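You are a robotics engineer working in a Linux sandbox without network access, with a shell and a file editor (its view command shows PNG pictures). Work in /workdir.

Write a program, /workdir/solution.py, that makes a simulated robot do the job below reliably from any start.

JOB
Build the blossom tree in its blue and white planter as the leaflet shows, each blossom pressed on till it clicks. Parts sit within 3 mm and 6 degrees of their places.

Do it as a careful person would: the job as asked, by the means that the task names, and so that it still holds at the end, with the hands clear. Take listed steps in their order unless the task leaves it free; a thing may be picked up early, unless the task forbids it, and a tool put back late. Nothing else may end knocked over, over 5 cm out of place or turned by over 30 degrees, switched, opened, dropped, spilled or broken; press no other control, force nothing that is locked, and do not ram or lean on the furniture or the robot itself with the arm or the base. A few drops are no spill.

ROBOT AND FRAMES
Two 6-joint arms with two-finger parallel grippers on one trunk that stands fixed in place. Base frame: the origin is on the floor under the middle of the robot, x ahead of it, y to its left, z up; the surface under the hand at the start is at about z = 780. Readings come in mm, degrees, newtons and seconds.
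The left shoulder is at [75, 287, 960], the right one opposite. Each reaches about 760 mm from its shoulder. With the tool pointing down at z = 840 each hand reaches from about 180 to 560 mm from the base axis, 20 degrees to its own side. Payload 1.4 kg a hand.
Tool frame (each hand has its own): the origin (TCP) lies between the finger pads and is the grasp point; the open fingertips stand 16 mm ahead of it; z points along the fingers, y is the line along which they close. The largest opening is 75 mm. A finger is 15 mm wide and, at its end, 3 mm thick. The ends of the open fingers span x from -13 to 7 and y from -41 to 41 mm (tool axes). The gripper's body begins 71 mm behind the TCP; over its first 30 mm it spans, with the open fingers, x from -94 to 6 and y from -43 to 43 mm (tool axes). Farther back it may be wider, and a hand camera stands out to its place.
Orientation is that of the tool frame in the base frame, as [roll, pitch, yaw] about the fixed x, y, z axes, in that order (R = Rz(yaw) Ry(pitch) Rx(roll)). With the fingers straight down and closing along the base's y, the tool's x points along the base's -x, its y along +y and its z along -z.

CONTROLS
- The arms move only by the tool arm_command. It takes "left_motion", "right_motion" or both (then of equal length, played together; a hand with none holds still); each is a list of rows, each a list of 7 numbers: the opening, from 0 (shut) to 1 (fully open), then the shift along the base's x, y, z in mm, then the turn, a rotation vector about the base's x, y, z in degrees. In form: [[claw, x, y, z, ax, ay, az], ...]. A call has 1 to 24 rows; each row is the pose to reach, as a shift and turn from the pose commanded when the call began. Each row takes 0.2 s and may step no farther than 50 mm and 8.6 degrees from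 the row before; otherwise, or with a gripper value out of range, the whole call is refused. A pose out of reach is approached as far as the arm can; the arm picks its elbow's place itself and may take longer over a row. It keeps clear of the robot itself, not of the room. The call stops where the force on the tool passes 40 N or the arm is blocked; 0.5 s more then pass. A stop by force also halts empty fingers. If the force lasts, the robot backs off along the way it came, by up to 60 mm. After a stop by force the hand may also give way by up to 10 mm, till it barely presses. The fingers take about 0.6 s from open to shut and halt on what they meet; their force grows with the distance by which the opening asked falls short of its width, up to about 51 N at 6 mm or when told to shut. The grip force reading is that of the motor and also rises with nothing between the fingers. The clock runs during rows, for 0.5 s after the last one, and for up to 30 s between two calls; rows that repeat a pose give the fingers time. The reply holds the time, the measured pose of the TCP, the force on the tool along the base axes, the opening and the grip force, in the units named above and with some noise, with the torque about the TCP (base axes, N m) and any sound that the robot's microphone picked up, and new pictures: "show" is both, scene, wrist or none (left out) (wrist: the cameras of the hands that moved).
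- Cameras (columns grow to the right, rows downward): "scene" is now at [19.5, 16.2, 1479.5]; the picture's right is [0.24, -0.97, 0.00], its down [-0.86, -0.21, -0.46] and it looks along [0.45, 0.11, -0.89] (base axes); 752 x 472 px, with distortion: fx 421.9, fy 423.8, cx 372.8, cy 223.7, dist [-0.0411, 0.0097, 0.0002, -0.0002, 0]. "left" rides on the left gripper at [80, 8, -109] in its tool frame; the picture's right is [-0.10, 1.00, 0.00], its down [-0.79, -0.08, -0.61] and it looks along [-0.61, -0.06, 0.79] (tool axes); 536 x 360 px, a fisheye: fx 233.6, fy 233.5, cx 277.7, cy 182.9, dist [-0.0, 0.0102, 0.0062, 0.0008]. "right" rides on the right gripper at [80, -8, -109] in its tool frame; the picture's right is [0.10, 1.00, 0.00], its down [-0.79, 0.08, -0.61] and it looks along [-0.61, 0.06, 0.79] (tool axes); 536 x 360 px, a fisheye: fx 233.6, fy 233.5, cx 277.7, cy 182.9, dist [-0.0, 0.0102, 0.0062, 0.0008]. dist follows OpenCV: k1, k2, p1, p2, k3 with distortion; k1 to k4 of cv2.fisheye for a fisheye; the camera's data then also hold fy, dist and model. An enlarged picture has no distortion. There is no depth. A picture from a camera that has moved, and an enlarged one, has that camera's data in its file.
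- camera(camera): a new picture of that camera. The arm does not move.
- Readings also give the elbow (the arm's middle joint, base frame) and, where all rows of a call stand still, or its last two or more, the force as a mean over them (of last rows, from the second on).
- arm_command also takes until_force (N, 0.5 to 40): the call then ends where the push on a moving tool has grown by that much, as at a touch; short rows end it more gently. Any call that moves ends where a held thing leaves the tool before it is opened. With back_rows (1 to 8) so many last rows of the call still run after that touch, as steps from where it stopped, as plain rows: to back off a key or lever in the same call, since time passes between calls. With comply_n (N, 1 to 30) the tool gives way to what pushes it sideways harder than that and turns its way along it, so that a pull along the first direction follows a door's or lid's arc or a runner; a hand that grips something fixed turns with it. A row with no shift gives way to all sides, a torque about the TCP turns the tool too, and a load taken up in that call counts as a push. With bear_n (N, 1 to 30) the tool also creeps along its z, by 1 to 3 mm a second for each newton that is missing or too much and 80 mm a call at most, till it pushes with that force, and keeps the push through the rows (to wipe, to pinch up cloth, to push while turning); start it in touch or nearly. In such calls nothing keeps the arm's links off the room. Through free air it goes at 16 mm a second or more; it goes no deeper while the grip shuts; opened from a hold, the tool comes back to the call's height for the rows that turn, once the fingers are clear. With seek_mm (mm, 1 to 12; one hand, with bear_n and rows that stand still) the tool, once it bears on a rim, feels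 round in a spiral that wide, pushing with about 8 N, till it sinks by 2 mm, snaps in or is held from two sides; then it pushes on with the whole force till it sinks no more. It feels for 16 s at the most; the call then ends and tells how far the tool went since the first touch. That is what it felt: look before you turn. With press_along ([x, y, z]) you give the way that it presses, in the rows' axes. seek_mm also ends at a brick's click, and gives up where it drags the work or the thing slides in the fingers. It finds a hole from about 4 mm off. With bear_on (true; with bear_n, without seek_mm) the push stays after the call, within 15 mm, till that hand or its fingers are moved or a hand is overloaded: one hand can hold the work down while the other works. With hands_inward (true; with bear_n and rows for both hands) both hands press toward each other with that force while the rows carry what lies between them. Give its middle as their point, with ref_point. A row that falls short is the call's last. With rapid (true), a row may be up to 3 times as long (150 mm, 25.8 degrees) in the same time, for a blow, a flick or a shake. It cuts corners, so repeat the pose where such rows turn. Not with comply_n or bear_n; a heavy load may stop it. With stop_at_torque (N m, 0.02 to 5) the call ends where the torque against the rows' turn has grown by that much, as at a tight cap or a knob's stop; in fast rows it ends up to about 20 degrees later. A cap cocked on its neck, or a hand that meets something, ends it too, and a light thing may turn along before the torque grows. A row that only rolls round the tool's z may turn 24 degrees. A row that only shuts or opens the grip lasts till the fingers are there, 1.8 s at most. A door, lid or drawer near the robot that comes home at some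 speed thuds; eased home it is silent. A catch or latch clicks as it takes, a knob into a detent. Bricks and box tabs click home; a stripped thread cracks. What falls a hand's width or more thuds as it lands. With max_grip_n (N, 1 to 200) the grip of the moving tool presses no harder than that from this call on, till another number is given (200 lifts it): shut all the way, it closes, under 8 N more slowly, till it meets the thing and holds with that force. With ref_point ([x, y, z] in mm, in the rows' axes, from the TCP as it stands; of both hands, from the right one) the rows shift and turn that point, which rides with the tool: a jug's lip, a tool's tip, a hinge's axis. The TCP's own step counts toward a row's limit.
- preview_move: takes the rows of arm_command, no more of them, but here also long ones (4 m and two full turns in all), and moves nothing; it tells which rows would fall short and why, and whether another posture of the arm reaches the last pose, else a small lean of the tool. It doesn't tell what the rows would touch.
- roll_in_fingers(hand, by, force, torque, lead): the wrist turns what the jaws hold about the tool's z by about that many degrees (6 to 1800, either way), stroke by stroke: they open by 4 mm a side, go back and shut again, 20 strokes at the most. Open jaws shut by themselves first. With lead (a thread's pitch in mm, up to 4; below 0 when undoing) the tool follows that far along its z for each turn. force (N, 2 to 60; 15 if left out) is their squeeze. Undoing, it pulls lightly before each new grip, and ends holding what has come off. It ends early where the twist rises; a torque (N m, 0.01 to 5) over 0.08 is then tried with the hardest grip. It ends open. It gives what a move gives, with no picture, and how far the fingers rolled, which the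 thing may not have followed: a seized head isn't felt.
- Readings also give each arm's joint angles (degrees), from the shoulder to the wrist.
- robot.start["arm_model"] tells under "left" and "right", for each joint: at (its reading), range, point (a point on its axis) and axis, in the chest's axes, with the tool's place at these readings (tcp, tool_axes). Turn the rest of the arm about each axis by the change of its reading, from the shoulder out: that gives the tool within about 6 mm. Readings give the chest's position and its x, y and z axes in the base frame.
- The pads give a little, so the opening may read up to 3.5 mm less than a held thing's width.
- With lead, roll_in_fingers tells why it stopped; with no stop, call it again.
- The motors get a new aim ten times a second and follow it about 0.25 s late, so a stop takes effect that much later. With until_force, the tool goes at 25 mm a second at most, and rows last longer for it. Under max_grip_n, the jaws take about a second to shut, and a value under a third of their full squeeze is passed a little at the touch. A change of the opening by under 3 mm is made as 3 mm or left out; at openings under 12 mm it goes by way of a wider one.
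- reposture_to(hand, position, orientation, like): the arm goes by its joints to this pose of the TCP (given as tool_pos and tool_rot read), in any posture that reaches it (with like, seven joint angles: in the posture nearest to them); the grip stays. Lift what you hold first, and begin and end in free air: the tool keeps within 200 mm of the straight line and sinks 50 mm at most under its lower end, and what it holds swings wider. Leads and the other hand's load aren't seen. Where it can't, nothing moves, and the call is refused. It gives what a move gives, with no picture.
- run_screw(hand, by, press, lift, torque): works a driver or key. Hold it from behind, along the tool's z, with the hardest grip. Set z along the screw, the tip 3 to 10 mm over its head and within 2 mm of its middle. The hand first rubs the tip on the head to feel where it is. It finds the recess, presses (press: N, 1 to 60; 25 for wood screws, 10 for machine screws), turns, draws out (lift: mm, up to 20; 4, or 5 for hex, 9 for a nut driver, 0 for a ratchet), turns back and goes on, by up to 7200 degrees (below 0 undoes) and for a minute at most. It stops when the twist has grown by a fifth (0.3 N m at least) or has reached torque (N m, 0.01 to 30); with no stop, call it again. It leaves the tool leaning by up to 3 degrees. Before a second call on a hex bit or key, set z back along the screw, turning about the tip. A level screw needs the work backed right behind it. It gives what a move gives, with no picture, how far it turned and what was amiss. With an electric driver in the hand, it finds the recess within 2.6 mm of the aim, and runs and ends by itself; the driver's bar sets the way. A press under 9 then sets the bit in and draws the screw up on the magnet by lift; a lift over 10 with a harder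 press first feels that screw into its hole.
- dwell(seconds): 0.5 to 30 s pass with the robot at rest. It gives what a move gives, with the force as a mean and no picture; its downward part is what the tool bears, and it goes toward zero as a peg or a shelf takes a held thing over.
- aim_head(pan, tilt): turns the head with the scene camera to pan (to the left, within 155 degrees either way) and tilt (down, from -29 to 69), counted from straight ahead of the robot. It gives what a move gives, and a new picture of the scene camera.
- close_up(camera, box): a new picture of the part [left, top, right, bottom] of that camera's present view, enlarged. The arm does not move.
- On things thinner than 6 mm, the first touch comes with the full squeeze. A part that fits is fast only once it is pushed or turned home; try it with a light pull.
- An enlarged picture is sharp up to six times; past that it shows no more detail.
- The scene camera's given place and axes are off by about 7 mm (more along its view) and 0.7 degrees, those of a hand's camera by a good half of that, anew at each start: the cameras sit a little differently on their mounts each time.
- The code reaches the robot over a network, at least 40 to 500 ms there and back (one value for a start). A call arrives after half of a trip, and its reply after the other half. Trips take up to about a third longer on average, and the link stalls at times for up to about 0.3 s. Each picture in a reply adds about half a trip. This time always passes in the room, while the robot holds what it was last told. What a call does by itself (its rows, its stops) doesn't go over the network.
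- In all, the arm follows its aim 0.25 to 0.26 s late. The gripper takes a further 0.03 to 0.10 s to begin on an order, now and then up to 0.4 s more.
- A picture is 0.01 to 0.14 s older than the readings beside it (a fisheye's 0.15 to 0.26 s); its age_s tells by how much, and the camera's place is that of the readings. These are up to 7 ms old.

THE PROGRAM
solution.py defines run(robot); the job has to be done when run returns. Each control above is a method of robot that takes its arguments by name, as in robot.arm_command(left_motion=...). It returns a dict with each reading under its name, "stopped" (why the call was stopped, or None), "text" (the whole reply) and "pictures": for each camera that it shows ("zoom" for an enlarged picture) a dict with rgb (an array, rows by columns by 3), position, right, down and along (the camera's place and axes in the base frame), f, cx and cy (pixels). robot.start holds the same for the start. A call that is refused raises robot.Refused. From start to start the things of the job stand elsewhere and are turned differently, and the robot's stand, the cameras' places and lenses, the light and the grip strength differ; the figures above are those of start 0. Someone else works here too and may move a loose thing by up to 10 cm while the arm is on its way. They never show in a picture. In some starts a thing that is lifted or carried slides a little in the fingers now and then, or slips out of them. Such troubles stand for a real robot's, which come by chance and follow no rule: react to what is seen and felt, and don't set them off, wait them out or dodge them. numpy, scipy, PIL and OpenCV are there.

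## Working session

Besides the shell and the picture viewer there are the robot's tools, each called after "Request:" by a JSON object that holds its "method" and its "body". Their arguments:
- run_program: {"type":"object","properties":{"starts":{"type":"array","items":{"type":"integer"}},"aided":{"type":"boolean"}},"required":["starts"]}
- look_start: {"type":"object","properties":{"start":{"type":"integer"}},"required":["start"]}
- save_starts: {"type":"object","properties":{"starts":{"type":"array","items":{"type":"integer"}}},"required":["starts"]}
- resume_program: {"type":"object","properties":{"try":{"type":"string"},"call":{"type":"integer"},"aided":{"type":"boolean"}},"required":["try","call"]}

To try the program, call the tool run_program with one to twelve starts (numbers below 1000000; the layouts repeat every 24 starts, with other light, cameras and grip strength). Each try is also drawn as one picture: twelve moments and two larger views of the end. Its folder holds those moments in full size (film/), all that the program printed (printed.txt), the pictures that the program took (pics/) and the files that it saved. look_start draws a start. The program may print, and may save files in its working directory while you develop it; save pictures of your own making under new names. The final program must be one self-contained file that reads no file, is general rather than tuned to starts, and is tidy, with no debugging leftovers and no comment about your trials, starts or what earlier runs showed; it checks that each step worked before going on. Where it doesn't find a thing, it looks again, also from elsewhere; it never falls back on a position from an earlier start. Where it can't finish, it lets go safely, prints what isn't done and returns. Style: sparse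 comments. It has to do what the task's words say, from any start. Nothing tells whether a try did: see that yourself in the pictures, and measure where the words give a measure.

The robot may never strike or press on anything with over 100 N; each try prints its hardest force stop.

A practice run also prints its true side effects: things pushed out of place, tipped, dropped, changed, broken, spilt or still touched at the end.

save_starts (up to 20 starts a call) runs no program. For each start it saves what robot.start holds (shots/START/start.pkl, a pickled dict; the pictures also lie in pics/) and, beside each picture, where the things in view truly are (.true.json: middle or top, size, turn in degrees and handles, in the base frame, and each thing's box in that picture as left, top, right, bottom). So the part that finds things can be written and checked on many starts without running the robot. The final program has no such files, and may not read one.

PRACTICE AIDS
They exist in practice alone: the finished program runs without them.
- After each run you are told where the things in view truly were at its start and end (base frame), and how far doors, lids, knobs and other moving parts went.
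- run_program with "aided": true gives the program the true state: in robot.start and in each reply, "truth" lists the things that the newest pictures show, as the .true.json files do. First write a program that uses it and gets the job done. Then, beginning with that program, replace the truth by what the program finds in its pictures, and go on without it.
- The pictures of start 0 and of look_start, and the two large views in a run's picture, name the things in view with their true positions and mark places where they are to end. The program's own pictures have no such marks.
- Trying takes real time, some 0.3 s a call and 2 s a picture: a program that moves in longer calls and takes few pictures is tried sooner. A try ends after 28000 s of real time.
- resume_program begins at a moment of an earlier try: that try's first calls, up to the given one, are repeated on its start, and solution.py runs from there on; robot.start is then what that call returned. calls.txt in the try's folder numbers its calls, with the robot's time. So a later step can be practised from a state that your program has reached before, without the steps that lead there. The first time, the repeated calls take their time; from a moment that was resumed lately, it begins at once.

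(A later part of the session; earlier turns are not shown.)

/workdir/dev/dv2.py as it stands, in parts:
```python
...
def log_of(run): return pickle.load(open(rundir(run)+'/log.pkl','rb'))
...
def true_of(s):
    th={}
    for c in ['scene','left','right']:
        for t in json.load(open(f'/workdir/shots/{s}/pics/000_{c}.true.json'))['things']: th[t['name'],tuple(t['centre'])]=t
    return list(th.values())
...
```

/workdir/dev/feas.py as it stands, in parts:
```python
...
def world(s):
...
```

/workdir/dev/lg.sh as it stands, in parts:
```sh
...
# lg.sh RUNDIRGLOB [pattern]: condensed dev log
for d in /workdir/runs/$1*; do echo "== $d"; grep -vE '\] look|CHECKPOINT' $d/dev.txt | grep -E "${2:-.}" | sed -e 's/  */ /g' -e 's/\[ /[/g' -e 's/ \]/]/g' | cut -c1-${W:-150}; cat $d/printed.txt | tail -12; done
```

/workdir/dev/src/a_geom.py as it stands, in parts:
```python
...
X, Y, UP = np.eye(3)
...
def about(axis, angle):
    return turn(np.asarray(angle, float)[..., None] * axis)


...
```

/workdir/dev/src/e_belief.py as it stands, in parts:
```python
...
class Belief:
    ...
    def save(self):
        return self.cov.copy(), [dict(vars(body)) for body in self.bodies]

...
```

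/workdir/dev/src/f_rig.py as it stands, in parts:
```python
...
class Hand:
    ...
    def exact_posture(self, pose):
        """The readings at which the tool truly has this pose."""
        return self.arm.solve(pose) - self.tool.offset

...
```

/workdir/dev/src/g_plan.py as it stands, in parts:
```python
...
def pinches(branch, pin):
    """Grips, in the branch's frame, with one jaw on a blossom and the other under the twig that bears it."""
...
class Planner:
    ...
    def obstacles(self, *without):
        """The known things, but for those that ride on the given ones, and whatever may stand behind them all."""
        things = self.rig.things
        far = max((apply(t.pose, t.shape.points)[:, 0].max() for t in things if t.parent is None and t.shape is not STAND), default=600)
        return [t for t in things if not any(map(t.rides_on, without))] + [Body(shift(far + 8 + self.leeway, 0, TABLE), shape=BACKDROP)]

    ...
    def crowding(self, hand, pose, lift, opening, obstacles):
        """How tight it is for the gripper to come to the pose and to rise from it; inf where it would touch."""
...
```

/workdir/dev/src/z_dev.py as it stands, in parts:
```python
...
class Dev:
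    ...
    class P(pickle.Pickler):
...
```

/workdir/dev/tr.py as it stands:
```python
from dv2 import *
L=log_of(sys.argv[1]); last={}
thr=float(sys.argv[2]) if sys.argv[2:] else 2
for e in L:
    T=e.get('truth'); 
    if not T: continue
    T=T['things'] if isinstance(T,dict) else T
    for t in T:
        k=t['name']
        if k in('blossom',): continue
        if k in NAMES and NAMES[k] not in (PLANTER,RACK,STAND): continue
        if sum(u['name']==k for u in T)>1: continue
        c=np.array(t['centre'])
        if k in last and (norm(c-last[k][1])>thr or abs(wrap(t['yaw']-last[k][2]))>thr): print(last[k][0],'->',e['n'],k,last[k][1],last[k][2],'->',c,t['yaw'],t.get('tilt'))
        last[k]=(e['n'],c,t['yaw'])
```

```bash
cd /workdir/dev; head -20 ov.py; ls ../runs/033_start10/L11[0-4]* ../runs/033_start10/L109* ../runs/033_start10/L14[12]*; SQ=1 python3 ov.py 033:10 4 0.8 109_0 109_1 110_0 110_1 110_2 114_0 141_0 142_0
```

```text
import sys,glob,numpy as np,cv2
from PIL import Image
r=sys.argv[1].split(':')
run=sorted(glob.glob(f'/workdir/runs/{int(r[0]):03d}_'+('start'+r[1] if r[1:] else '*')))[0]; cols=int(sys.argv[2]); sc=float(sys.argv[3])
fs=[]
for a in sys.argv[4:]:
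    if a[0]=='p': fs+=sorted(glob.glob(f'{run}/pics/{int(a[1:]):03d}_*.png'))
    elif a[0]=='f': fs+=[sorted(glob.glob(f'{run}/film/*'))[int(a[1:])]]
    else:
        n,*i=a.split('_'); fs+=sorted(glob.glob(f'{run}/L{int(n):03d}_{i[0] if i else "*"}.jpg'))
ims=[np.array(Image.open(f).convert('RGB')) for f in fs]
if os:=__import__('os').environ.get('SQ'): ims=[i[:,(i.shape[1]-min(536,i.shape[1]))//2:][:,:536] for i in ims]
ims=[cv2.resize(i,None,fx=sc,fy=sc,interpolation=cv2.INTER_AREA) for i in ims]
h=max(i.shape[0] for i in ims);w=max(i.shape[1] for i in ims)
ims=[np.pad(i,((0,h-i.shape[0]),(0,w-i.shape[1]),(0,0))) for i in ims]
while len(ims)%cols: ims.append(ims[0]*0)
Image.fromarray(np.vstack([np.hstack(ims[i:i+cols]) for i in range(0,len(ims),cols)])).save('/workdir/dev/m.png')
../runs/033_start10/L109_0.jpg
../runs/033_start10/L109_1.jpg
../runs/033_start10/L110_0.jpg
../runs/033_start10/L110_1.jpg
../runs/033_start10/L111_0.jpg
../runs/033_start10/L111_1.jpg
../runs/033_start10/L112_0.jpg
../runs/033_start10/L112_1.jpg
../runs/033_start10/L113_0.jpg
../runs/033_start10/L113_1.jpg
../runs/033_start10/L114_0.jpg
../runs/033_start10/L141_0.jpg
../runs/033_start10/L141_1.jpg
../runs/033_start10/L142_0.jpg
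../runs/033_start10/L142_1.jpg
```

View /workdir/dev/m.png

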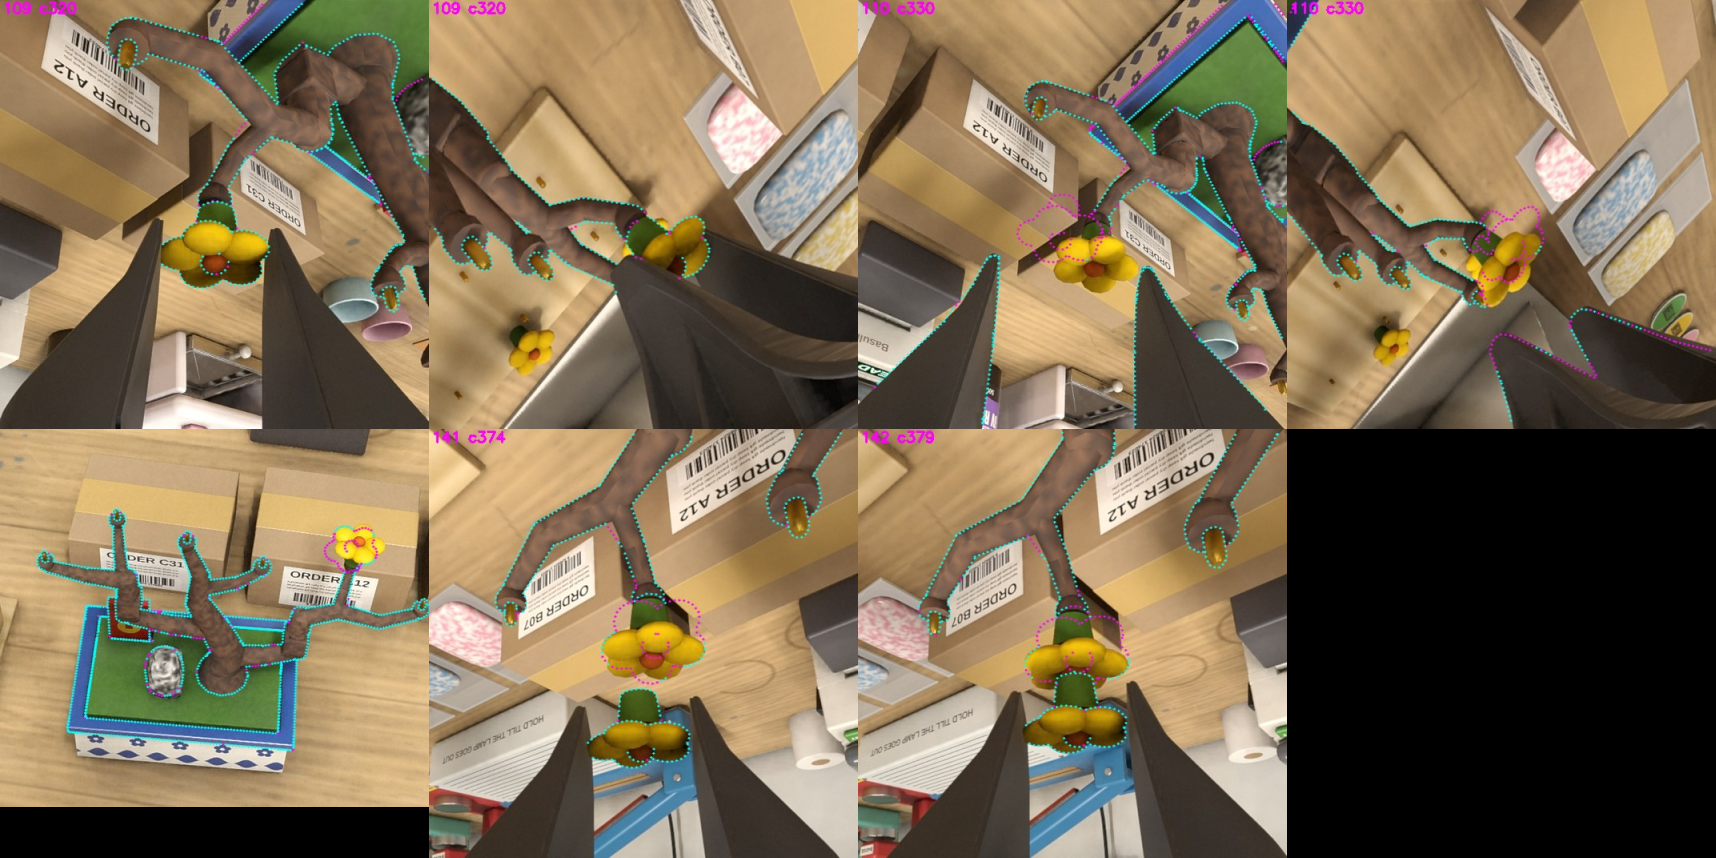

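```bash
cd /workdir/dev; awk '/^\[784\] TROUB/,/^\[838\]/' ../runs/033_start10/dev.txt | grep -v '^ ' | sed -e 's/  */ /g' | cut -c1-150 | tail -42; grep -A3 -B3 'press 5' ../runs/032_start15/dev.txt | cut -c1-120; grep -E 'press (8|11|15|20) ' ../runs/03[23]*/dev.txt | cut -c9-60; grep -E 'PLAN blossom' ../runs/032_start15/dev.txt | head -1;  grep -hE 'PINCH' ../runs/03[23]*/dev.txt | awk '{print $4,$5}' | sort | uniq -c | tr '\n' ';'
```

```text
[784] TROUBLE the blossom is not where it was expected
[789] CHECKPOINT 789
[793] look316 0.4s planter:0.93(0.1,0.2) moss plate:0.61(0.1,0.1) trunk:0.85(0.1,0.2) envelope:0.96(0.2,0.1) long branch:0.93(0.1,0.3) short branch:0.
[793] REVIEW planter ['blossom'] 
[795] look317 0.2s planter:0.91(0.0,0.0) moss plate:0.84(0.0,0.0) trunk:0.85(0.0,0.1) envelope:1.00(0.0,0.0) long branch:0.93(0.1,0.2) blossom:0.94(1.
[795] FOUND blossom bloss(-2,6,1|2,6/5)
[799] look318 0.3s trunk:0.88(0.0,0.2) long branch:0.97(0.4,0.5) blossom:0.98(0.3,1.1) finger:0.95 finger:0.84 planter:0.91(2.3,0.2) moss plate:0.87(0
[801] look319 0.1s long branch:0.96(0.1,0.1) blossom:0.83(0.1,0.2) finger:0.65 finger:0.68
[801] look320 0.1s long branch:0.97(0.1,0.1) blossom:0.84(0.4,0.7) finger:0.65 finger:0.68
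[802] grasp err [-0.88 0.49 0.91]
[803] width 31.0 31
[804] press 5 [ 0.4 -0.4 5. ]
[805] press 8 [1.9 0.2 8. ]
[806] press 11 [ 0.5 -0.9 10.1]
[807] press 15 [ 1.5 -0.3 15.6]
[808] press 20 [ 1.6 -0.3 18.2]
[812] look321 0.2s trunk:0.73(0.0,0.2) long branch:0.93(1.4,3.3) blossom:0.00(0.4,0.2) finger:0.88 finger:0.54
[812] look322 0.3s trunk:0.73(0.0,0.2) long branch:0.93(1.4,3.3) blossom:0.00(0.4,0.2) finger:0.88 finger:0.54
[812] look323 0.2s trunk:0.91(0.1,1.4) long branch:0.93(1.5,3.8) blossom:0.00(0.1,0.0) finger:0.90 finger:0.54
[812] look324 0.1s trunk:0.73(0.0,0.2) long branch:0.96(1.4,3.3) blossom:0.87(0.8,11.0) finger:0.88 finger:0.54
[812] left [ 0.11 0.72 0.3 1.04 1.36 -10.89]
[812] TROUBLE the blossom on the long branch does not click
[818] CHECKPOINT 818
[821] HEARD heard: thud
[823] look325 0.5s trunk:0.99(0.1,0.4) long branch:0.94(0.2,0.8) blossom:0.97(0.2,1.0) blossom:0.00(0.0,0.0) planter:0.89(0.7,0.3) moss plate:0.89(0.1
[825] look326 0.2s trunk:1.00(0.0,0.0) long branch:0.94(0.1,0.1) blossom:0.99(0.1,0.1) blossom:0.00(0.0,0.0)
[826] grasp err [0.47 0.22 0.53]
[827] width 31.0 31
[828] press 5 [ 3.1 -1.7 6.1]
[829] press 8 [-1.9 -0.1 6. ]
[830] HEARD heard: snap
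[830] press 11 [-1.5 -0.5 9.5]
[835] look327 0.6s trunk:0.99(0.1,0.3) long branch:0.91(0.7,1.5) blossom:0.96(5.6,0.8) blossom:0.00(0.0,0.0) finger:0.91 finger:0.85 planter:0.98(0.1,
[835] left [-2.07 -0.78 -2.28 -0.84 0.14 -1.84]
[835] CHECKPOINT 835
[835] TROUBLE there is no way to grip the blossom
[838] CHECKPOINT 838
[385] PECK [ 0.94 -0.34 -6.48] [-2.1 -0.8 -0.4]
[387] look130 0.3s planter:0.60(0.1,0.0) moss plate:0.79(0.1,0.1) trunk:0.97(0.1,0.1) long branch:0.95(0.1,0.6) blossom:
[387] seen [ 0.15 -0.23 -6.61] [-0.29  0.4   0.26]
[388] press 5 [-2.5 -2.3  4.6]
[389] HEARD heard: snap
[389] press 8 [ 2.9 -0.6 11.6]
[394] look131 0.7s planter:0.73(0.6,0.1) moss plate:0.70(0.3,0.3) trunk:0.60(0.0,0.4) long branch:0.95(1.4,2.7) blossom:
032_start0/dev.txt:[482] press 15 [ 1.   0.5 16.2]
032_start15/dev.txt:[389] press 8 [ 2.9 -0.6 11.6]
032_start15/dev.txt:[644] press 15 [-0.8  1.1 15.6]
032_start19/dev.txt:[512] press 15 [-0.5 -0.6 14.9]
033_start10/dev.txt:[322] press 8 [-0.2 -0.2  7.2]
033_start10/dev.txt:[323] press 11 [ 1.7 -0.2 12.1]
033_start10/dev.txt:[324] press 15 [-2.8 -1.9 15. ]
033_start10/dev.txt:[325] press 20 [-1.1 -1.  19.2]
033_start10/dev.txt:[556] press 8 [-0.6 -1.7  6.6]
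033_start10/dev.txt:[557] press 11 [-0.5 -1.2 11.4]
033_start10/dev.txt:[558] press 15 [ 0.3 -1.4 13.8]
033_start10/dev.txt:[559] press 20 [-0.2 -1.9 18.3]
033_start10/dev.txt:[776] press 8 [ 0.1 -0.4  7.6]
033_start10/dev.txt:[777] press 11 [-1.1 -1.  10.7]
033_start10/dev.txt:[778] press 15 [ 0.8 -1.  15.2]
033_start10/dev.txt:[779] press 20 [-1.2 -2.  20.3]
033_start10/dev.txt:[805] press 8 [1.9 0.2 8. ]
033_start10/dev.txt:[806] press 11 [ 0.5 -0.9 10.1]
033_start10/dev.txt:[807] press 15 [ 1.5 -0.3 15.6]
033_start10/dev.txt:[808] press 20 [ 1.6 -0.3 18.2]
033_start10/dev.txt:[829] press 8 [-1.9 -0.1  6. ]
033_start10/dev.txt:[830] press 11 [-1.5 -0.5  9.5]
[360] PLAN blossom right 0.5 31 [-5.93 -1.93 22.29] [ 0.48  0.15 -0.87] goal
      2 1.7 32;      7 1.8 32;      1 1.9 32;      2 2.0 32;      1 2.1 32;      1 2.1 36;      1 2.2 32;      1 2.2 34;      1 2.3 32;      2 2.3 36;      1 2.5 36;      1 2.6 36;      2 2.7 32;      1 2.7 36;      1 3.8 39;      1 3.9 39;      1 4.8 42;
```

```bash
cd /workdir/dev; cat > p1.py <<'E'
from feas import *
for s in (10,12,5,15):
    job=world(s); P=job.planner
    if s==10: print(job.rig.hands[0].arm.low,job.rig.hands[0].arm.high)
    for st in job.steps[:5]:
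        p=st.parts[0]; p.parent,p.local=st.base,st.goals[0].local
    seat=job.steps[5].goals[0]; br=seat.parent; print('==',s,seat.pose[:3,3])
    for g in pinches(br.shape,seat.local[:3,3]):
        if abs(g.pose[2,2])>.1: continue
        pose=br.pose@g.pose; o=''
        for h in job.rig.hands:
            q=h.exact_posture(pose)
            if np.isfinite(q).all() and -5<q[4]<185 and q[2]>10: o+=' %s%s c%.1f'%(h.side[0],q.round().astype(int),P.crowding(h,pose,0,g.opening,P.obstacles()))
        if o: print('az%4.0f (base %4.0f) cam%+d w%d'%(np.degrees(np.arctan2(g.pose[1,2],g.pose[0,2])),np.degrees(np.arctan2(pose[1,2],pose[0,2])),g.pose[2,1],g.width),o)
E
python3 p1.py
```

```text
[-148.  -88.    2.  -88.    2. -118.] [173. 118. 175.  88. 178. 118.]
== 10 [471.72 -33.37 940.1 ]
== 12 [ 429.03 -175.38  940.1 ]
az  30 (base  126) cam-1 w42  r[ -6  76  47 147  42  90] cnan
az 150 (base -114) cam+0 w39  l[ 36  55  90 -55  12 -90] cinf
== 5 [402.77 -82.61 940.1 ]
az  30 (base  103) cam-1 w42  r[  6  54  93 123   7  90] c0.3
az  45 (base  118) cam-1 w39  r[  6  63  75 133  22  90] c0.5
az  60 (base  133) cam-1 w36  r[  8  74  50 146  35  90] c0.4
== 15 [499.6   10.36 940.1 ]
```

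```bash
cd /workdir/dev; cat > p2.py <<'E'
from dv2 import *
for run,ns,yaw in (('32:15',[388],None),('33:10',[321,555,775,804,828],94)):
    L={e['n']:e for e in log_of(run)}
    if yaw is None: yaw=[t for t in true_of(15) if t['name']=='planter'][0]['yaw']
    for n in ns:
        for k in range(n-1,n+6):
            e=L[k]
            if e['call']!='arm_command': continue
            side='left' if 'left_motion' in e['kw'] else 'right'
            R=about(UP,-yaw)@Rotation.from_euler('xyz',e[side+'_tool_rot'],degrees=True).as_matrix(); p=about(UP,-yaw)@e[side+'_tool_pos']
            if k==n-1 or k==n: 
                if k==n: print(run,n,side,'closing az %.0f el %.0f'%(np.degrees(np.arctan2(R[1,1],R[0,1]))%180,np.degrees(np.arcsin(R[2,1]))),'pointing',R[:,2])
            if k==n: 
                e0=[L[j] for j in range(n-1,0,-1) if side+'_tool_pos' in L[j]][0]; p0=about(UP,-yaw)@e0[side+'_tool_pos']
            if k>=n: print('      ',k,p-p0,about(UP,-yaw)@e[side+'_wrist_force'],e[side+'_gripper_width'],e.get('heard'))
E
python3 p2.py; python3 -c "
import numpy as np; print(np.degrees(np.arctan2(20,26)), np.degrees(np.arctan2(20,72)))"
```

```text
32:15 388 right closing az 39 el 2 pointing [ 0.35 -0.38 -0.86]
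       388 [-3.22  0.59 -4.6 ] [-2.39  2.42  4.6 ] 30.9 None
       389 [-6.04  0.99 -8.2 ] [-0.5  -2.92 11.6 ] 30.9 snap
       390 [-6.01  0.19 -5.3 ] [-1.35  1.35  0.2 ] 30.9 None
       391 [-6.01  0.09 -5.2 ] [-1.84  1.04 -0.9 ] 45.0 None
       392 [-15.9   11.05  29.2 ] [ 2.07 -1.83  0.6 ] 45.0 None
33:10 321 right closing az 36 el 4 pointing [ 0.27 -0.25 -0.93]
       321 [-4.12  1.29 -5.1 ] [0.04 0.6  3.9 ] 31.0 None
       322 [-8.93 -0.18 -9.7 ] [-0.19  0.21  7.2 ] 31.0 None
       323 [-11.2   -1.02 -11.9 ] [-0.32 -1.68 12.1 ] 31.0 None
       324 [-12.99  -0.9  -14.  ] [-1.7   2.93 15.  ] 31.0 None
       325 [-15.14  -2.85 -17.5 ] [-0.92  1.17 19.2 ] 31.1 None
       326 [-11.99  -6.58 -11.8 ] [ 0.81 -1.36  3.6 ] 31.1 None
33:10 555 right closing az 168 el 2 pointing [-0.06 -0.41 -0.91]
       555 [-5.21  1.47 -5.7 ] [-0.28 -1.18  4.1 ] 31.0 None
       556 [-8.87  0.72 -9.7 ] [-1.65  0.72  6.6 ] 31.0 None
       557 [-11.42   0.1  -12.2 ] [-1.16  0.58 11.4 ] 31.0 None
       558 [-12.56  -0.42 -14.2 ] [-1.42 -0.2  13.8 ] 31.0 None
       559 [-14.19  -3.62 -18.5 ] [-1.88  0.33 18.3 ] 31.0 None
       560 [-12.74  -7.23 -11.8 ] [-0.3   1.42  3.5 ] 31.0 None
33:10 775 right closing az 73 el 6 pointing [ 0.52 -0.07 -0.85]
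       775 [-5.35 -0.53 -4.2 ] [0.51 0.16 4.2 ] 29.7 None
       776 [-10.13  -1.5   -8.6 ] [-0.41 -0.07  7.6 ] 29.7 None
       777 [-13.31  -2.58 -10.6 ] [-0.92  1.17 10.7 ] 29.7 None
       778 [-16.13  -2.68 -14.4 ] [-1.05 -0.73 15.2 ] 29.7 None
       779 [-20.28  -4.8  -19.2 ] [-1.91  1.34 20.3 ] 29.7 None
       780 [-16.01  -8.2  -12.2 ] [-0.35 -0.68  3.9 ] 29.8 None
33:10 804 right closing az 17 el 5 pointing [ 0.3  -0.93 -0.2 ]
       804 [-4.24  1.   -6.2 ] [-0.43 -0.37  5.  ] 31.0 None
       805 [ -8.82   1.52 -11.5 ] [ 0.07 -1.91  8.  ] 31.0 None
       806 [-13.08   2.22 -15.8 ] [-0.93 -0.44 10.1 ] 31.0 None
       807 [-15.94   2.92 -21.1 ] [-0.4  -1.48 15.6 ] 31.0 None
       808 [-17.54   2.93 -27.9 ] [-0.41 -1.58 18.2 ] 31.0 None
       809 [-12.28  -2.15  -8.3 ] [ 0.49 -0.13  2.  ] 31.0 None
33:10 828 left closing az 112 el -5 pointing [-0.57 -0.15 -0.81]
       828 [ 0.48 -0.23 -4.3 ] [-1.91 -2.97  6.1 ] 31.0 None
       829 [-0.4  -1.38 -7.7 ] [0.03 1.9  6.  ] 31.0 None
       830 [ -2.39  -1.14 -10.9 ] [-0.39  1.53  9.5 ] 31.0 snap
       831 [-5.44 -1.82 -6.3 ] [1.44 1.9  1.5 ] 31.0 None
       832 [-5.25 -2.04 -6.1 ] [ 1.77  2.38 -1.  ] 45.0 None
       833 [12.48  5.04 25.5 ] [-1.47 -2.4   1.8 ] 45.0 None
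37.568592028827496 15.524110996754258
```

```bash
cd /workdir/dev; python3 tr.py 33:14 | head -12; awk '/^\[531\] PLAN/,/^\[557\]/' ../runs/033_start14/dev.txt | sed -e 's/  */ /g' | cut -c1-150; grep -E 'FOUND|TROUB' ../runs/033_start14/dev.txt | head -16; awk '/^\[370\]/,/^\[380\]/' ../runs/033_start22/dev.txt | sed -e 's/  */ /g' | cut -c1-150;  grep -B8 'does not get' ../runs/033_start22/dev.txt | cut -c1-140
```

```text
3 -> 4 bead pouch [ 545. -180.  787.] -90.0 -> [ 545. -370.  787.] -90.0 0
18 -> 19 bead pouch [ 545. -370.  787.] -90.0 -> [ 545. -180.  787.] -90.0 0
3 -> 147 parcel [545. -60. 815.] -90.0 -> [545. 210. 805.] -90.0 0
282 -> 332 bead pouch [ 545. -180.  787.] -90.0 -> [ 545. -370.  787.] -90.0 0
341 -> 342 bead pouch [ 545. -370.  787.] -90.0 -> [ 545. -180.  787.] -90.0 0
351 -> 395 bead pouch [ 545. -180.  787.] -90.0 -> [ 545. -370.  787.] -90.0 0
395 -> 397 bead pouch [ 545. -370.  787.] -90.0 -> [ 545. -180.  787.] -90.0 0
337 -> 397 parcel [545. 210. 805.] -90.0 -> [545. -60. 815.] -90.0 0
454 -> 495 parcel [545. -60. 815.] -90.0 -> [545. 210. 805.] -90.0 0
494 -> 497 bead pouch [ 545. -180.  787.] -90.0 -> [ 545. -370.  787.] -90.0 0
495 -> 499 parcel [545. 210. 805.] -90.0 -> [545. -60. 815.] -90.0 0
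508 -> 534 parcel [545. -60. 815.] -90.0 -> [545. 210. 805.] -90.0 0
[531] PLAN blossom left 7.1 31 [ 8.24 -2.68 18.66] [-0.94 0.31 -0.13] STOP
[538] look155 0.2s blossom:0.93(0.9,0.3) finger:0.93 finger:1.00 planter:0.99(0.1,0.1) trunk:0.97(0.1,0.0) long branch:0.83(0.0,0.1)
[541] look156 0.2s blossom:0.96(0.3,0.1) finger:0.84 finger:0.82
[542] grasp err [ 0.04 -0.3 -18.13]
[543] grasp err [ 1.13 -0.08 -17.99]
[543] TROUBLE the left hand does not get to the blossom
[546] CHECKPOINT 546
[546] PLAN blossom left 8.4 31 [ 8.24 -2.68 18.66] [-0.94 0.31 -0.13] STOP
[549] look157 0.2s blossom:0.93(0.1,0.0) finger:0.93 finger:0.99 planter:1.00(0.1,0.0) trunk:0.97(0.0,0.0) long branch:0.81(0.0,0.1)
[552] look158 0.2s blossom:0.98(0.1,0.0) finger:0.92 finger:0.95
[553] grasp err [ 1.58 0.03 -17.9 ]
[554] grasp err [ 1.84 0.1 -17.77]
[554] TROUBLE the left hand does not get to the blossom
[557] CHECKPOINT 557
[7] FOUND leaflet leafl(-11,15,-0|-1,0/0)
[8] FOUND planter plant(-0,9,-0|0,0/0)
[9] FOUND moss plate moss (-4,13,-1|-1,1/0)
[11] FOUND trunk trunk(-1,9,4|-0,0/0)
[13] FOUND blossom bloss(-4,10,-2|-0,0/0)
[14] FOUND blossom bloss(-3,7,-3|-1,0/0)
[15] FOUND blossom bloss(-4,9,-3|-1,0/0)
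[16] FOUND blossom bloss(-3,12,-1|-1,0/0)
[17] FOUND blossom bloss(-8,9,-0|-1,0/0)
[18] FOUND blossom bloss(-6,8,-2|-0,0/0)
[144] TROUBLE there is no free way for the left arm
[335] TROUBLE the blossom is not where it was expected
[340] FOUND blossom bloss(-7,9,0|1,56/54)
[543] TROUBLE the left hand does not get to the blossom
[554] TROUBLE the left hand does not get to the blossom
[565] TROUBLE the left hand does not get to the blossom
[370] grasp err [-2.56 -3.34 -6.58]
[371] grasp err [-0.87 -3.16 -3.1 ]
[372] grasp err [-1.05 -3.77 -3.46]
[373] grasp err [ 0.59 -2.13 -3.23]
[374] grasp err [ 1.1 -1.84 -4.06]
[375] grasp err [-2.18 -3.67 -4.25]
[375] TROUBLE the right hand does not get to the blossom
[378] CHECKPOINT 378
[378] PLAN blossom left 0.1 31 [ 3.11 4.28 23.05] [-0.22 -0.31 -0.92] goal
[383] look130 0.1s planter:0.78(0.1,0.1) blossom:0.91(0.1,0.0) finger:0.92 finger:0.98
[385] look131 0.1s blossom:0.97(0.0,0.0) finger:0.92 finger:0.74
[386] grasp err [-0.1 0.46 -0.12]
[387] width 31.1 31
[388] look132 0.1s blossom:0.96(0.6,0.7)
[389] lifted 25.7 -0.3 31.1 burden 0.3
[390] look133 0.0s blossom:0.97(0.3,0.4)
[394] look134 0.3s planter:0.95(0.1,0.3) moss plate:0.98(0.3,0.2) trunk:0.95(0.2,1.9) short branch:0.96(0.3,0.8) blossom:1.00(0.3,0.4)
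[394] head insight 0.14
[396] spotter [ 19.07 -12.68 95.3 61.92 47.32 -95.38] 0.81
[399] look135 0.3s planter:0.99(0.3,0.2) moss plate:0.96(0.2,0.2) trunk:0.93(0.2,0.2) short branch:0.97(0.1,0.1) blossom:0.98(0.3,0.2)
[402] look136 0.3s planter:0.96(0.0,0.1) moss plate:0.98(0.1,0.1) trunk:0.91(0.1,0.1) envelope:1.00(0.2,0.3) short branch:0.94(0.1,0.1) blossom:0.98(0
[402] hover [-1.43 -0.25] [-1.17 -0.31] 4.6
[403] PECK [-1.34 -0.34 -4.5 ] [-2. 0.5 -0.7]
[405] look137 0.4s planter:0.97(0.0,0.1) moss plate:0.94(0.1,0.1) trunk:0.90(0.1,0.1) envelope:1.00(0.1,0.1) short branch:0.97(0.1,1.1) blossom:0.98(0
[405] seen [-0.54 -0.27 -3.76] [ 0.03 1.69 -0.95]
[406] press 2.5 [0.5 0.1 0.9]
[411] look138 0.5s planter:0.95(0.1,0.1) moss plate:0.87(0.2,0.1) trunk:0.91(0.2,0.1) envelope:1.00(0.0,0.0) short branch:0.98(0.4,3.4) blossom:0.99(2
[411] left [ 0.04 -0.15 1.41 0.23 0.53 -1.07]
[411] CHECKPOINT 411
[411] PINCH right 2.0 32 [-0.25 0.94 -0.21] [0.97 0.26 0. ]
[417] look139 0.7s planter:0.98(0.8,0.3) moss plate:0.86(0.1,0.3) trunk:0.97(0.1,0.1) envelope:1.00(0.1,0.1) long branch:1.00(0.2,0.4) short branch:0.
[421] look140 0.5s trunk:0.97(0.1,0.0) short branch:0.96(0.1,0.1) blossom:0.96(0.1,0.1) finger:0.97 finger:0.92 planter:1.00(0.0,0.0) moss plate:0.78(
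[422] grasp err [ 0.21 -1.15 -1.39]
[423] grasp err [-0.65 -1.8 -0.08]
[424] grasp err [-0.11 -1.39 0. ]
[425] HEARD heard: snap
[425] squeezed 12 29.4 [-0.1 0.3 0.1]
[430] look141 0.6s planter:0.97(0.2,0.3) moss plate:0.91(0.1,0.3) trunk:0.94(0.2,1.1) envelope:1.00(0.1,0.1) short branch:0.95(0.6,1.4) blossom:0.96(1
[430] left [ 0.28 -0.25 0.04 0.81 -1.06 142.48]
[430] CHECKPOINT 430
[430] PLAN blossom left 1.0 31 [ 0. 5.29 23.05] [-0. -0.38 -0.92] goal
[432] TROUBLE there is no free way for the left arm
[432] CHECKPOINT 432
[432] PLAN blossom left 1.3 31 [-3.11 4.28 23.05] [ 0.22 -0.31 -0.92] goal
[432] TROUBLE there is no free way for the left arm
[432] CHECKPOINT 432
[432] PLAN blossom left 1.5 31 [-4.15 5.72 21.42] [ 0.36 -0.49 -0.79] goal
[435] look142 0.1s blossom:1.00(0.1,0.1) blossom:0.94(1.4,0.1) finger:0.49 finger:0.69
[437] look143 0.1s blossom:0.99(0.3,0.0) finger:0.63 finger:0.00
[438] grasp err [-2.38 -0.17 -1. ]
[439] grasp err [-0.77 0.03 -0.96]
[440] width 31.1 31
[441] look144 0.0s blossom:0.95(1.9,0.4)
[442] lifted 25.7 -1.5 31.1 burden 0.4
[443] look145 0.0s blossom:0.93(0.3,0.2)
[446] look146 0.1s trunk:0.89(0.0,0.1) long branch:0.92(0.1,0.9) blossom:0.97(0.2,0.1) blossom:0.91(0.1,0.3)
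[446] head insight 0.15
[448] spotter [ 61.61 9.99 73.44 54.74 79.49 -106.28] 0.9
[451] look147 0.2s trunk:0.95(0.0,0.1) long branch:0.97(0.1,0.3) blossom:0.95(0.2,0.2) blossom:0.97(0.1,0.1)
[454] look148 0.2s trunk:0.88(0.0,0.1) long branch:0.98(0.1,0.0) blossom:0.99(0.1,0.0) blossom:0.94(0.0,0.1)
[454] hover [0.45 0.55] [0.64 0.88] 6.6
[455] PECK [-0.34 0.9 -4.56] [-1.5 -0.4 0.2]
[457] look149 0.2s moss plate:0.84(0.1,0.1) trunk:0.81(0.2,0.1) long branch:0.97(0.2,0.8) blossom:1.00(0.2,0.3) blossom:0.93(0.0,0.1)
[457] seen [-0.35 0.55 -3.56] [0.63 2.47 0.41]
[458] press 2.5 [-0.4 -0.9 1.6]
[464] look150 0.6s planter:0.97(0.2,0.1) moss plate:0.98(0.2,0.1) trunk:0.91(0.3,0.4) long branch:0.91(0.3,2.2) blossom:0.98(2.6,2.5) blossom:0.95(0.1
[464] left [-0.02 -0.46 1.54 -0.54 0.39 1.15]
[464] CHECKPOINT 464
[464] PINCH right 2.1 36 [-0.49 0.85 -0.21] [0.87 0.5 0. ]
[470] look151 0.4s long branch:0.98(0.1,0.1) blossom:0.94(0.4,0.1) blossom:0.95(0.1,0.2) finger:1.00 finger:0.85 planter:0.98(0.1,0.0) moss plate:0.98
[473] look152 0.3s long branch:0.88(0.1,0.1) blossom:1.00(0.0,0.1) blossom:0.96(0.0,0.1) finger:0.94 finger:0.65
[474] grasp err [ 0.12 -2.65 -0.35]
[475] grasp err [-1.3 -0.54 0.44]
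[476] HEARD heard: snap
[476] squeezed 12 32.8 [ 1. 1.8 -0.4]
[481] look153 0.5s long branch:0.93(0.3,0.9) blossom:0.96(1.0,0.6) blossom:0.96(0.1,0.1) finger:0.97 finger:0.97 planter:0.99(0.1,0.2) moss plate:0.97
[481] left [-0.08 -0.33 0.25 0.5 0.52 73.09]
[481] CHECKPOINT 481
[481] PLAN blossom right 1.0 31 [-3.11 4.28 23.05] [ 0.22 -0.31 -0.92] goal
[481] TROUBLE there is no free way for the right arm
[484] CHECKPOINT 484
[484] PLAN blossom right 1.3 31 [-5.93 -1.93 22.29] [ 0.48 0.15 -0.87] goal
[489] look154 0.4s planter:0.98(0.4,0.1) moss plate:0.90(0.2,0.1) blossom:0.97(0.3,0.1) finger:0.84 finger:0.86 trunk:0.93(0.1,0.1) envelope:1.00(0.0,
[492] look155 0.4s planter:0.00(0.0,0.0) blossom:0.95(0.0,0.1) finger:0.00 finger:0.87
[493] grasp err [-0.31 0.31 -1.65]
[494] width 31.1 31
[496] look156 0.2s planter:0.00(0.0,0.0) blossom:0.96(1.0,0.7)
[497] lifted 25.7 1.6 31.1 burden -0.0
[499] look157 0.3s planter:0.00(0.0,0.0) moss plate:0.91(0.0,0.1) blossom:0.96(0.4,0.3)
[503] look158 0.3s moss plate:0.84(0.1,0.1) trunk:0.96(0.2,0.2) short branch:0.93(0.3,0.2) blossom:0.97(0.0,0.2) blossom:0.97(0.3,0.2)
[503] head insight 0.19
[505] spotter [ 5.36 -6.36 115.62 36.39 28.19 -97.2 ] 0.57
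[508] look159 0.4s planter:0.98(0.1,0.2) moss plate:0.89(0.1,0.1) trunk:0.98(0.1,0.0) short branch:0.99(0.1,0.2) blossom:0.99(0.0,0.2) blossom:0.96(0.
[511] look160 0.3s planter:0.96(0.1,0.0) moss plate:0.88(0.0,0.1) trunk:1.00(0.1,0.1) short branch:0.99(0.1,0.2) blossom:0.98(0.0,0.1) blossom:0.96(0.
[511] hover [ 0.79 -0.56] [ 1.02 -0.84] 4.3
[514] look161 0.3s planter:0.98(0.0,0.0) moss plate:0.88(0.0,0.1) trunk:0.96(0.0,0.1) short branch:0.97(0.0,0.1) blossom:0.97(0.0,0.1) blossom:0.96(0.
[514] hover [-0.61 -0.16] [-0.45 -0.18] 4.9
[515] PECK [-1.13 0.04 -6.45] [-0.2 -0.7 -1.1]
[517] look162 0.3s planter:0.98(0.0,0.1) moss plate:0.85(0.0,0.1) trunk:1.00(0.1,0.1) short branch:0.98(0.1,0.6) blossom:0.99(0.1,0.1) blossom:0.98(0.
[517] seen [-0.45 -0.39 -5.99] [-1.11 1.26 0.35]
[518] press 2.5 [-0.6 -2.6 1. ]
[523] look163 0.8s planter:1.00(0.1,0.0) moss plate:0.68(0.2,0.2) trunk:0.92(0.1,0.7) envelope:0.97(0.1,0.1) short branch:0.95(0.3,3.4) blossom:0.97(0
[523] left [-0.29 -0.49 1.17 -0.31 -0.22 1.95]
[523] CHECKPOINT 523
[523] PINCH right 1.8 32 [-0.49 0.85 -0.21] [0.87 0.5 0. ]
[529] look164 0.5s planter:0.95(0.4,0.3) moss plate:0.85(0.2,0.3) trunk:0.99(0.1,0.5) envelope:1.00(0.1,0.0) short branch:0.93(0.2,0.5) blossom:0.97(0
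[532] look165 0.3s moss plate:0.83(0.1,0.1) trunk:0.97(0.1,0.1) short branch:0.92(0.1,0.2) blossom:0.97(0.1,0.0) blossom:0.97(0.1,0.2) finger:0.99 fin
[533] grasp err [ 0.12 -1.68 -0.65]
[534] grasp err [-0.02 -1.04 -0.27]
[535] HEARD heard: snap
[535] squeezed 12 30.2 [ 1. -0.6 -0.1]
[539] look166 0.4s planter:1.00(0.1,0.1) moss plate:0.83(0.1,0.1) trunk:0.97(0.1,0.3) envelope:1.00(0.0,0.0) short branch:0.92(0.2,1.6) blossom:0.96(0
[539] left [-0.08 -0.18 0.28 0.67 0.19 73.81]
[539] CHECKPOINT 539
[539] PLAN blossom right 3.3 31 [-1.9 0.62 24.5 ] [ 0. 0. -1.] STOP
[544] look167 0.1s blossom:0.99(1.7,0.2) finger:0.95 finger:0.77
[547] look168 0.1s blossom:0.97(0.4,0.1) finger:0.93 finger:0.78
[548] grasp err [ 1.52 -0.1 0.09]
[549] grasp err [-0.16 0.29 -0. ]
[550] width 31.1 31
[552] look169 0.1s blossom:0.95(2.5,0.7)
[553] lifted 25.7 0.4 31.1 burden -0.4
[555] look170 0.1s blossom:0.94(0.3,0.2)
[558] look171 0.0s blossom:0.95(0.4,0.1)
[562] look172 0.1s blossom:0.96(0.9,0.5) finger:0.91 finger:0.96
[562] left [1.19 1.2 1.52 0.13 0.25 0.42]
[562] CHECKPOINT 562
[562] PLAN blossom left 0.0 31 [ 5.03 1.64 23.05] [-0.36 -0.12 -0.92] goal
[567] look173 0.1s blossom:0.90(2.2,0.3) finger:1.00 finger:0.70
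[569] look174 0.1s blossom:0.95(0.1,0.1) finger:0.59 finger:0.54
[570] grasp err [-0.25 -0.57 -0.59]
[571] width 31.1 31
[572] look175 0.1s blossom:0.93(0.7,0.2)
[573] lifted 25.7 0.9 31.1 burden 0.2
[574] look176 0.0s blossom:0.96(0.2,0.5)
[578] look177 0.5s planter:0.98(0.1,0.1) moss plate:0.90(0.1,0.3) trunk:0.99(0.2,0.2) long branch:0.95(0.4,0.2) short branch:0.93(0.1,0.1) blossom:1.0
[578] head insight 0.25
[580] spotter [ 18.4 24.13 64.73 72.28 26.49 -75.36] 0.6
[583] look178 0.5s planter:0.94(0.2,0.0) moss plate:0.81(0.1,0.1) trunk:0.94(0.0,0.2) long branch:0.94(0.2,0.3) short branch:0.92(0.1,0.1) blossom:0.9
[586] look179 0.4s planter:0.95(0.0,0.0) moss plate:0.82(0.1,0.1) trunk:0.96(0.1,0.1) long branch:0.94(0.1,0.1) short branch:0.91(0.0,0.0) blossom:0.9
[586] hover [-0.9 1.05] [-0.62 0.99] 5.5
[587] PECK [-0.2 0.72 -5.44] [-0.7 -0.4 0.5]
[590] look180 0.6s planter:0.99(0.1,0.1) moss plate:0.91(0.1,0.3) trunk:0.98(0.2,0.2) long branch:1.00(0.1,0.1) short branch:0.91(0.1,0.0) blossom:0.9
[590] seen [ 0.04 0.29 -5.54] [0.61 1.58 0.07]
[591] press 6 [-0.9 0.3 5.5]
[592] HEARD heard: snap
[592] press 10 [-0.3 -1. 9.7]
[597] look181 0.7s planter:0.96(0.1,0.1) moss plate:0.86(0.1,0.1) trunk:0.94(0.5,0.1) long branch:0.88(0.1,0.1) short branch:0.84(0.0,0.0) blossom:0.9
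[597] left [-0.26 0.05 -0.02 -0.14 -0.06 -0.22]
[597] CHECKPOINT 597
[597] CHECKPOINT 597
[597] PLAN blossom right 5.5 31 [ 8.24 2.68 12.34] [-0.94 -0.31 0.13] goal
[603] look182 0.1s blossom:0.90(3.8,0.9) finger:0.97 finger:0.51
[606] look183 0.3s blossom:0.87(0.2,0.3) finger:0.85 finger:0.00
[607] grasp err [ 1.11 1.14 -0.24]
[608] grasp err [ 0.45 0.35 -0.77]
[609] width 31.1 31
[611] look184 0.1s blossom:0.72(1.0,0.3)
[611] look185 0.1s blossom:0.71(1.1,0.3)
[611] look186 0.1s blossom:0.72(1.1,0.3)
[611] look187 0.1s blossom:0.73(2.7,11.6)
[611] look188 0.1s blossom:0.72(3.3,12.2)
[611] look189 0.1s blossom:0.60(2.9,23.4)
[611] look190 0.1s blossom:0.72(6.3,25.0)
[611] look191 0.1s blossom:0.00(0.0,0.0)
[611] look192 0.1s blossom:0.00(0.0,0.0)
[612] lifted 25.7 2.7 31.1 burden 0.3
[614] look193 0.1s blossom:0.90(0.7,0.2)
[614] TROUBLE there is no free way for the right arm
[618] CHECKPOINT 618
[618] PLAN blossom right 3.9 31.1 [ 9.64 3.26 12.67] [-0.94 -0.31 0.12] goal
[624] look194 0.4s trunk:0.99(0.0,0.4) short branch:0.96(0.2,0.2) blossom:0.85(0.0,0.1) blossom:0.88(0.1,0.2) blossom:0.88(0.7,0.3)
[624] head insight 0.44
[626] spotter [-3.39 -6.91 97.3 67.88 56.23 80.26] 0.7
[629] look195 0.5s trunk:1.00(0.3,0.2) short branch:1.00(0.1,0.1) blossom:1.00(0.0,0.0) blossom:0.96(0.1,0.2) blossom:0.99(0.2,0.2) planter:0.79(0.0,0
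[632] look196 0.4s trunk:0.99(0.1,0.1) short branch:0.96(0.1,0.1) blossom:1.00(0.0,0.0) blossom:0.98(0.1,0.1) blossom:0.97(0.1,0.1) planter:0.82(0.1,0
[632] hover [-0.59 0.31] [-0.7 -0.04] 5.7
[633] PECK [-0.95 0.63 -5.63] [-0.6 -1. -0.1]
[635] look197 0.4s trunk:0.96(0.3,0.4) short branch:0.92(0.0,0.0) blossom:0.85(0.1,0.0) blossom:0.99(0.0,0.0) blossom:0.99(0.4,0.2) planter:0.76(0.0,0
[635] seen [-0.4 -0.07 -5.44] [-0.74 0.81 -0.46]
[636] press 6 [-0.1 0.1 6.1]
[637] HEARD heard: snap
[637] press 10 [-1. -1.5 11. ]
[643] look198 0.9s trunk:0.96(0.4,0.4) long branch:1.00(0.2,0.1) short branch:0.93(0.1,0.1) blossom:1.00(0.0,0.1) blossom:1.00(0.0,0.1) blossom:1.00(0
[643] left [-0.24 0.25 0.09 0.11 0.53 -0.21]
[643] CHECKPOINT 643
[643] CHECKPOINT 643
[649] look199 0.4s planter:0.98(0.2,0.1) moss plate:0.79(0.2,0.1) trunk:0.91(0.1,0.0) envelope:0.95(0.1,0.0) long branch:0.68(0.0,0.1) short branch:0.
[649] REVIEW planter [] 
 moss plate [ 0.37 0.19 -0.58 0.31 0.03 -0.06] 
 trunk [-0.15 -0.29 0.24 0.13 -0.06 -0.87] 
 envelope [ -0.33 -0.2 1.38 0.35 -0.05 -179.27] 
 long branch [-0.34 -0.45 0.15 2.02 -2.72 -0.03] 
 short branch [ 0.13 -0.21 0.18 2.35 2.77 0.02] 
 blossom [-0.05 -0.15 -0.17 -0.3 0.11 69.1 ] 
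 blossom [ 0. -0.03 -0.2 0.18 -0.33 142.3 ] 
 blossom [-0.12 -0.15 -0.12 0.07 0.39 72.78] 
 blossom [-0.13 0.03 -0.08 0.31 0.14 73.84] 
 blossom [ -0.07 0. 0.05 0.07 -0.16 -144.24] 
 blossom [ -0.13 0.16 0.01 -0.41 0.25 -72.25]
[366] look128 0.2s planter:0.87(0.3,0.2) blossom:0.99(0.1,0.2) finger:0.95 finger:0.97
[369] look129 0.2s blossom:0.97(0.1,0.1) finger:0.84 finger:0.91
[370] grasp err [-2.56 -3.34 -6.58]
[371] grasp err [-0.87 -3.16 -3.1 ]
[372] grasp err [-1.05 -3.77 -3.46]
[373] grasp err [ 0.59 -2.13 -3.23]
[374] grasp err [ 1.1  -1.84 -4.06]
[375] grasp err [-2.18 -3.67 -4.25]
[375] TROUBLE the right hand does not get to the blossom
```

```bash
cd /workdir/dev; cat > rg.sh <<'E'
#!/bin/bash
# rg.sh RUN:START from to [regex]
r=${1%:*}; s=${1#*:}; awk -v a=$2 -v b=$3 '/^\[/{n=substr($1,2)+0} n>=a&&n<=b' /workdir/runs/$(printf %03d $r)_start$s/dev.txt | grep -E "${4:-.}" | sed -e 's/  */ /g' -e 's/\[ /[/g' | cut -c1-${W:-140} | head -${N:-50}
E
chmod +x rg.sh; ./rg.sh 33:14 330 341; cat > p3.py <<'E'
from dv2 import *
import sys
L={e['n']:e for e in log_of(sys.argv[1])}
for k in range(int(sys.argv[2]),int(sys.argv[3])+1):
    e=L[k]
    if 'move' in e:
        s,q0,goal,q,aim,sense,learnt,held=e['move']; print(k,s,'goal',goal.round(1),'err',(q-goal).round(1),'pos',e[s+'_tool_pos'],'F',e[s+'_wrist_force'])
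E
python3 p3.py 33:14 540 543;  python3 p3.py 33:22 369 375; SQ=1 python3 ov.py 33:14 4 0.8 155_0 156_0 f11 f6; cp m.png m1.png; SQ=1 python3 ov.py 33:22 4 0.8 128_0 129_0 130_0; python3 -c "
from PIL import Image
a=Image.open('m1.png');b=Image.open('m.png');c=Image.new('RGB',(max(a.width,b.width),a.height+b.height));c.paste(a);c.paste(b,(0,a.height));c.save('m.png')"
```

```text
[330] look99 0.3s trunk:0.87(0.0,0.3) long branch:0.93(0.2,3.7) blossom:0.97(1.1,0.9) finger:0.87 finger:0.90
[330] left [-0.13 -0.13 -0.12 0.03 0.19 144.26]
[330] CHECKPOINT 330
[330] PLAN blossom left 0.3 31 [-3.11 4.28 23.05] [0.22 -0.31 -0.92] goal
[335] look100 0.3s blossom:0.00(0.0,0.0) finger:0.83 finger:0.86 planter:1.00(0.1,0.1) moss plate:1.00(0.1,0.0) trunk:0.50(0.1,0.0)
[335] look101 0.3s blossom:0.00(0.0,0.0) finger:0.83 finger:0.86 planter:1.00(0.1,0.1) moss plate:1.00(0.1,0.0) trunk:0.50(0.1,0.0)
[335] look102 0.3s blossom:0.00(0.0,0.0) finger:0.83 finger:0.86 planter:1.00(0.1,0.1) moss plate:1.00(0.1,0.0) trunk:0.50(0.1,0.0)
[335] TROUBLE the blossom is not where it was expected
[337] CHECKPOINT 337
[340] look103 0.0s blossom:0.91(3.5,15.8)
[340] look104 0.0s blossom:0.88(7.4,22.7)
[340] FOUND blossom bloss(-7,9,0|1,56/54)
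[340] PLAN blossom left 0.9 32 [3.45 2.5 23.68] [-0.21 -0.15 -0.97] goal
542 left goal [ 1.  56.2 73.1 75.8 91.1  1.6] err [-0.4 -2.  -1.5  1.2 -1.2 -0.7] pos [394.0, 295.5, 815.4] F [0.9, 0.7, 8.7]
543 left goal [ 1.  56.2 73.  75.7 91.1  1.6] err [-0.4 -2.  -1.4  1.5 -1.1 -0.6] pos [393.0, 295.8, 815.7] F [1.1, 0.0, 8.8]
370 right goal [ 66.5  46.3  78.   33.3  76.3 -40.7] err [-0.6 -0.9  0.3 -0.1 -1.2 -1.4] pos [255.2, 171.5, 823.8] F [-0.6, -2.3, -0.2]
371 right goal [ 66.5  46.4  78.   33.3  76.3 -40.8] err [-0.6 -0.4  0.2 -0.3 -1.1 -1.1] pos [255.1, 171.3, 819.7] F [0.0, 0.3, 0.1]
372 right goal [ 66.5  46.4  78.   33.3  76.3 -40.8] err [-0.6  0.  -0.8  0.7 -0.9 -1. ] pos [255.6, 171.4, 819.8] F [0.5, 1.5, -0.3]
373 right goal [ 66.5  46.4  78.   33.3  76.3 -40.8] err [-0.5 -0.5  0.4 -0.1 -0.8 -0.9] pos [254.5, 169.4, 818.8] F [-0.6, 0.0, -0.6]
374 right goal [ 66.5  46.4  78.   33.3  76.3 -40.8] err [-0.6 -0.7  0.7 -0.2 -0.8 -1. ] pos [254.5, 168.5, 819.3] F [-1.0, -2.6, -0.4]
375 right goal [ 66.5  46.4  78.   33.3  76.3 -40.8] err [-0.4 -0.4 -0.2  0.1 -0.6 -0.7] pos [255.1, 171.8, 820.8] F [-1.0, -2.7, 0.6]
```

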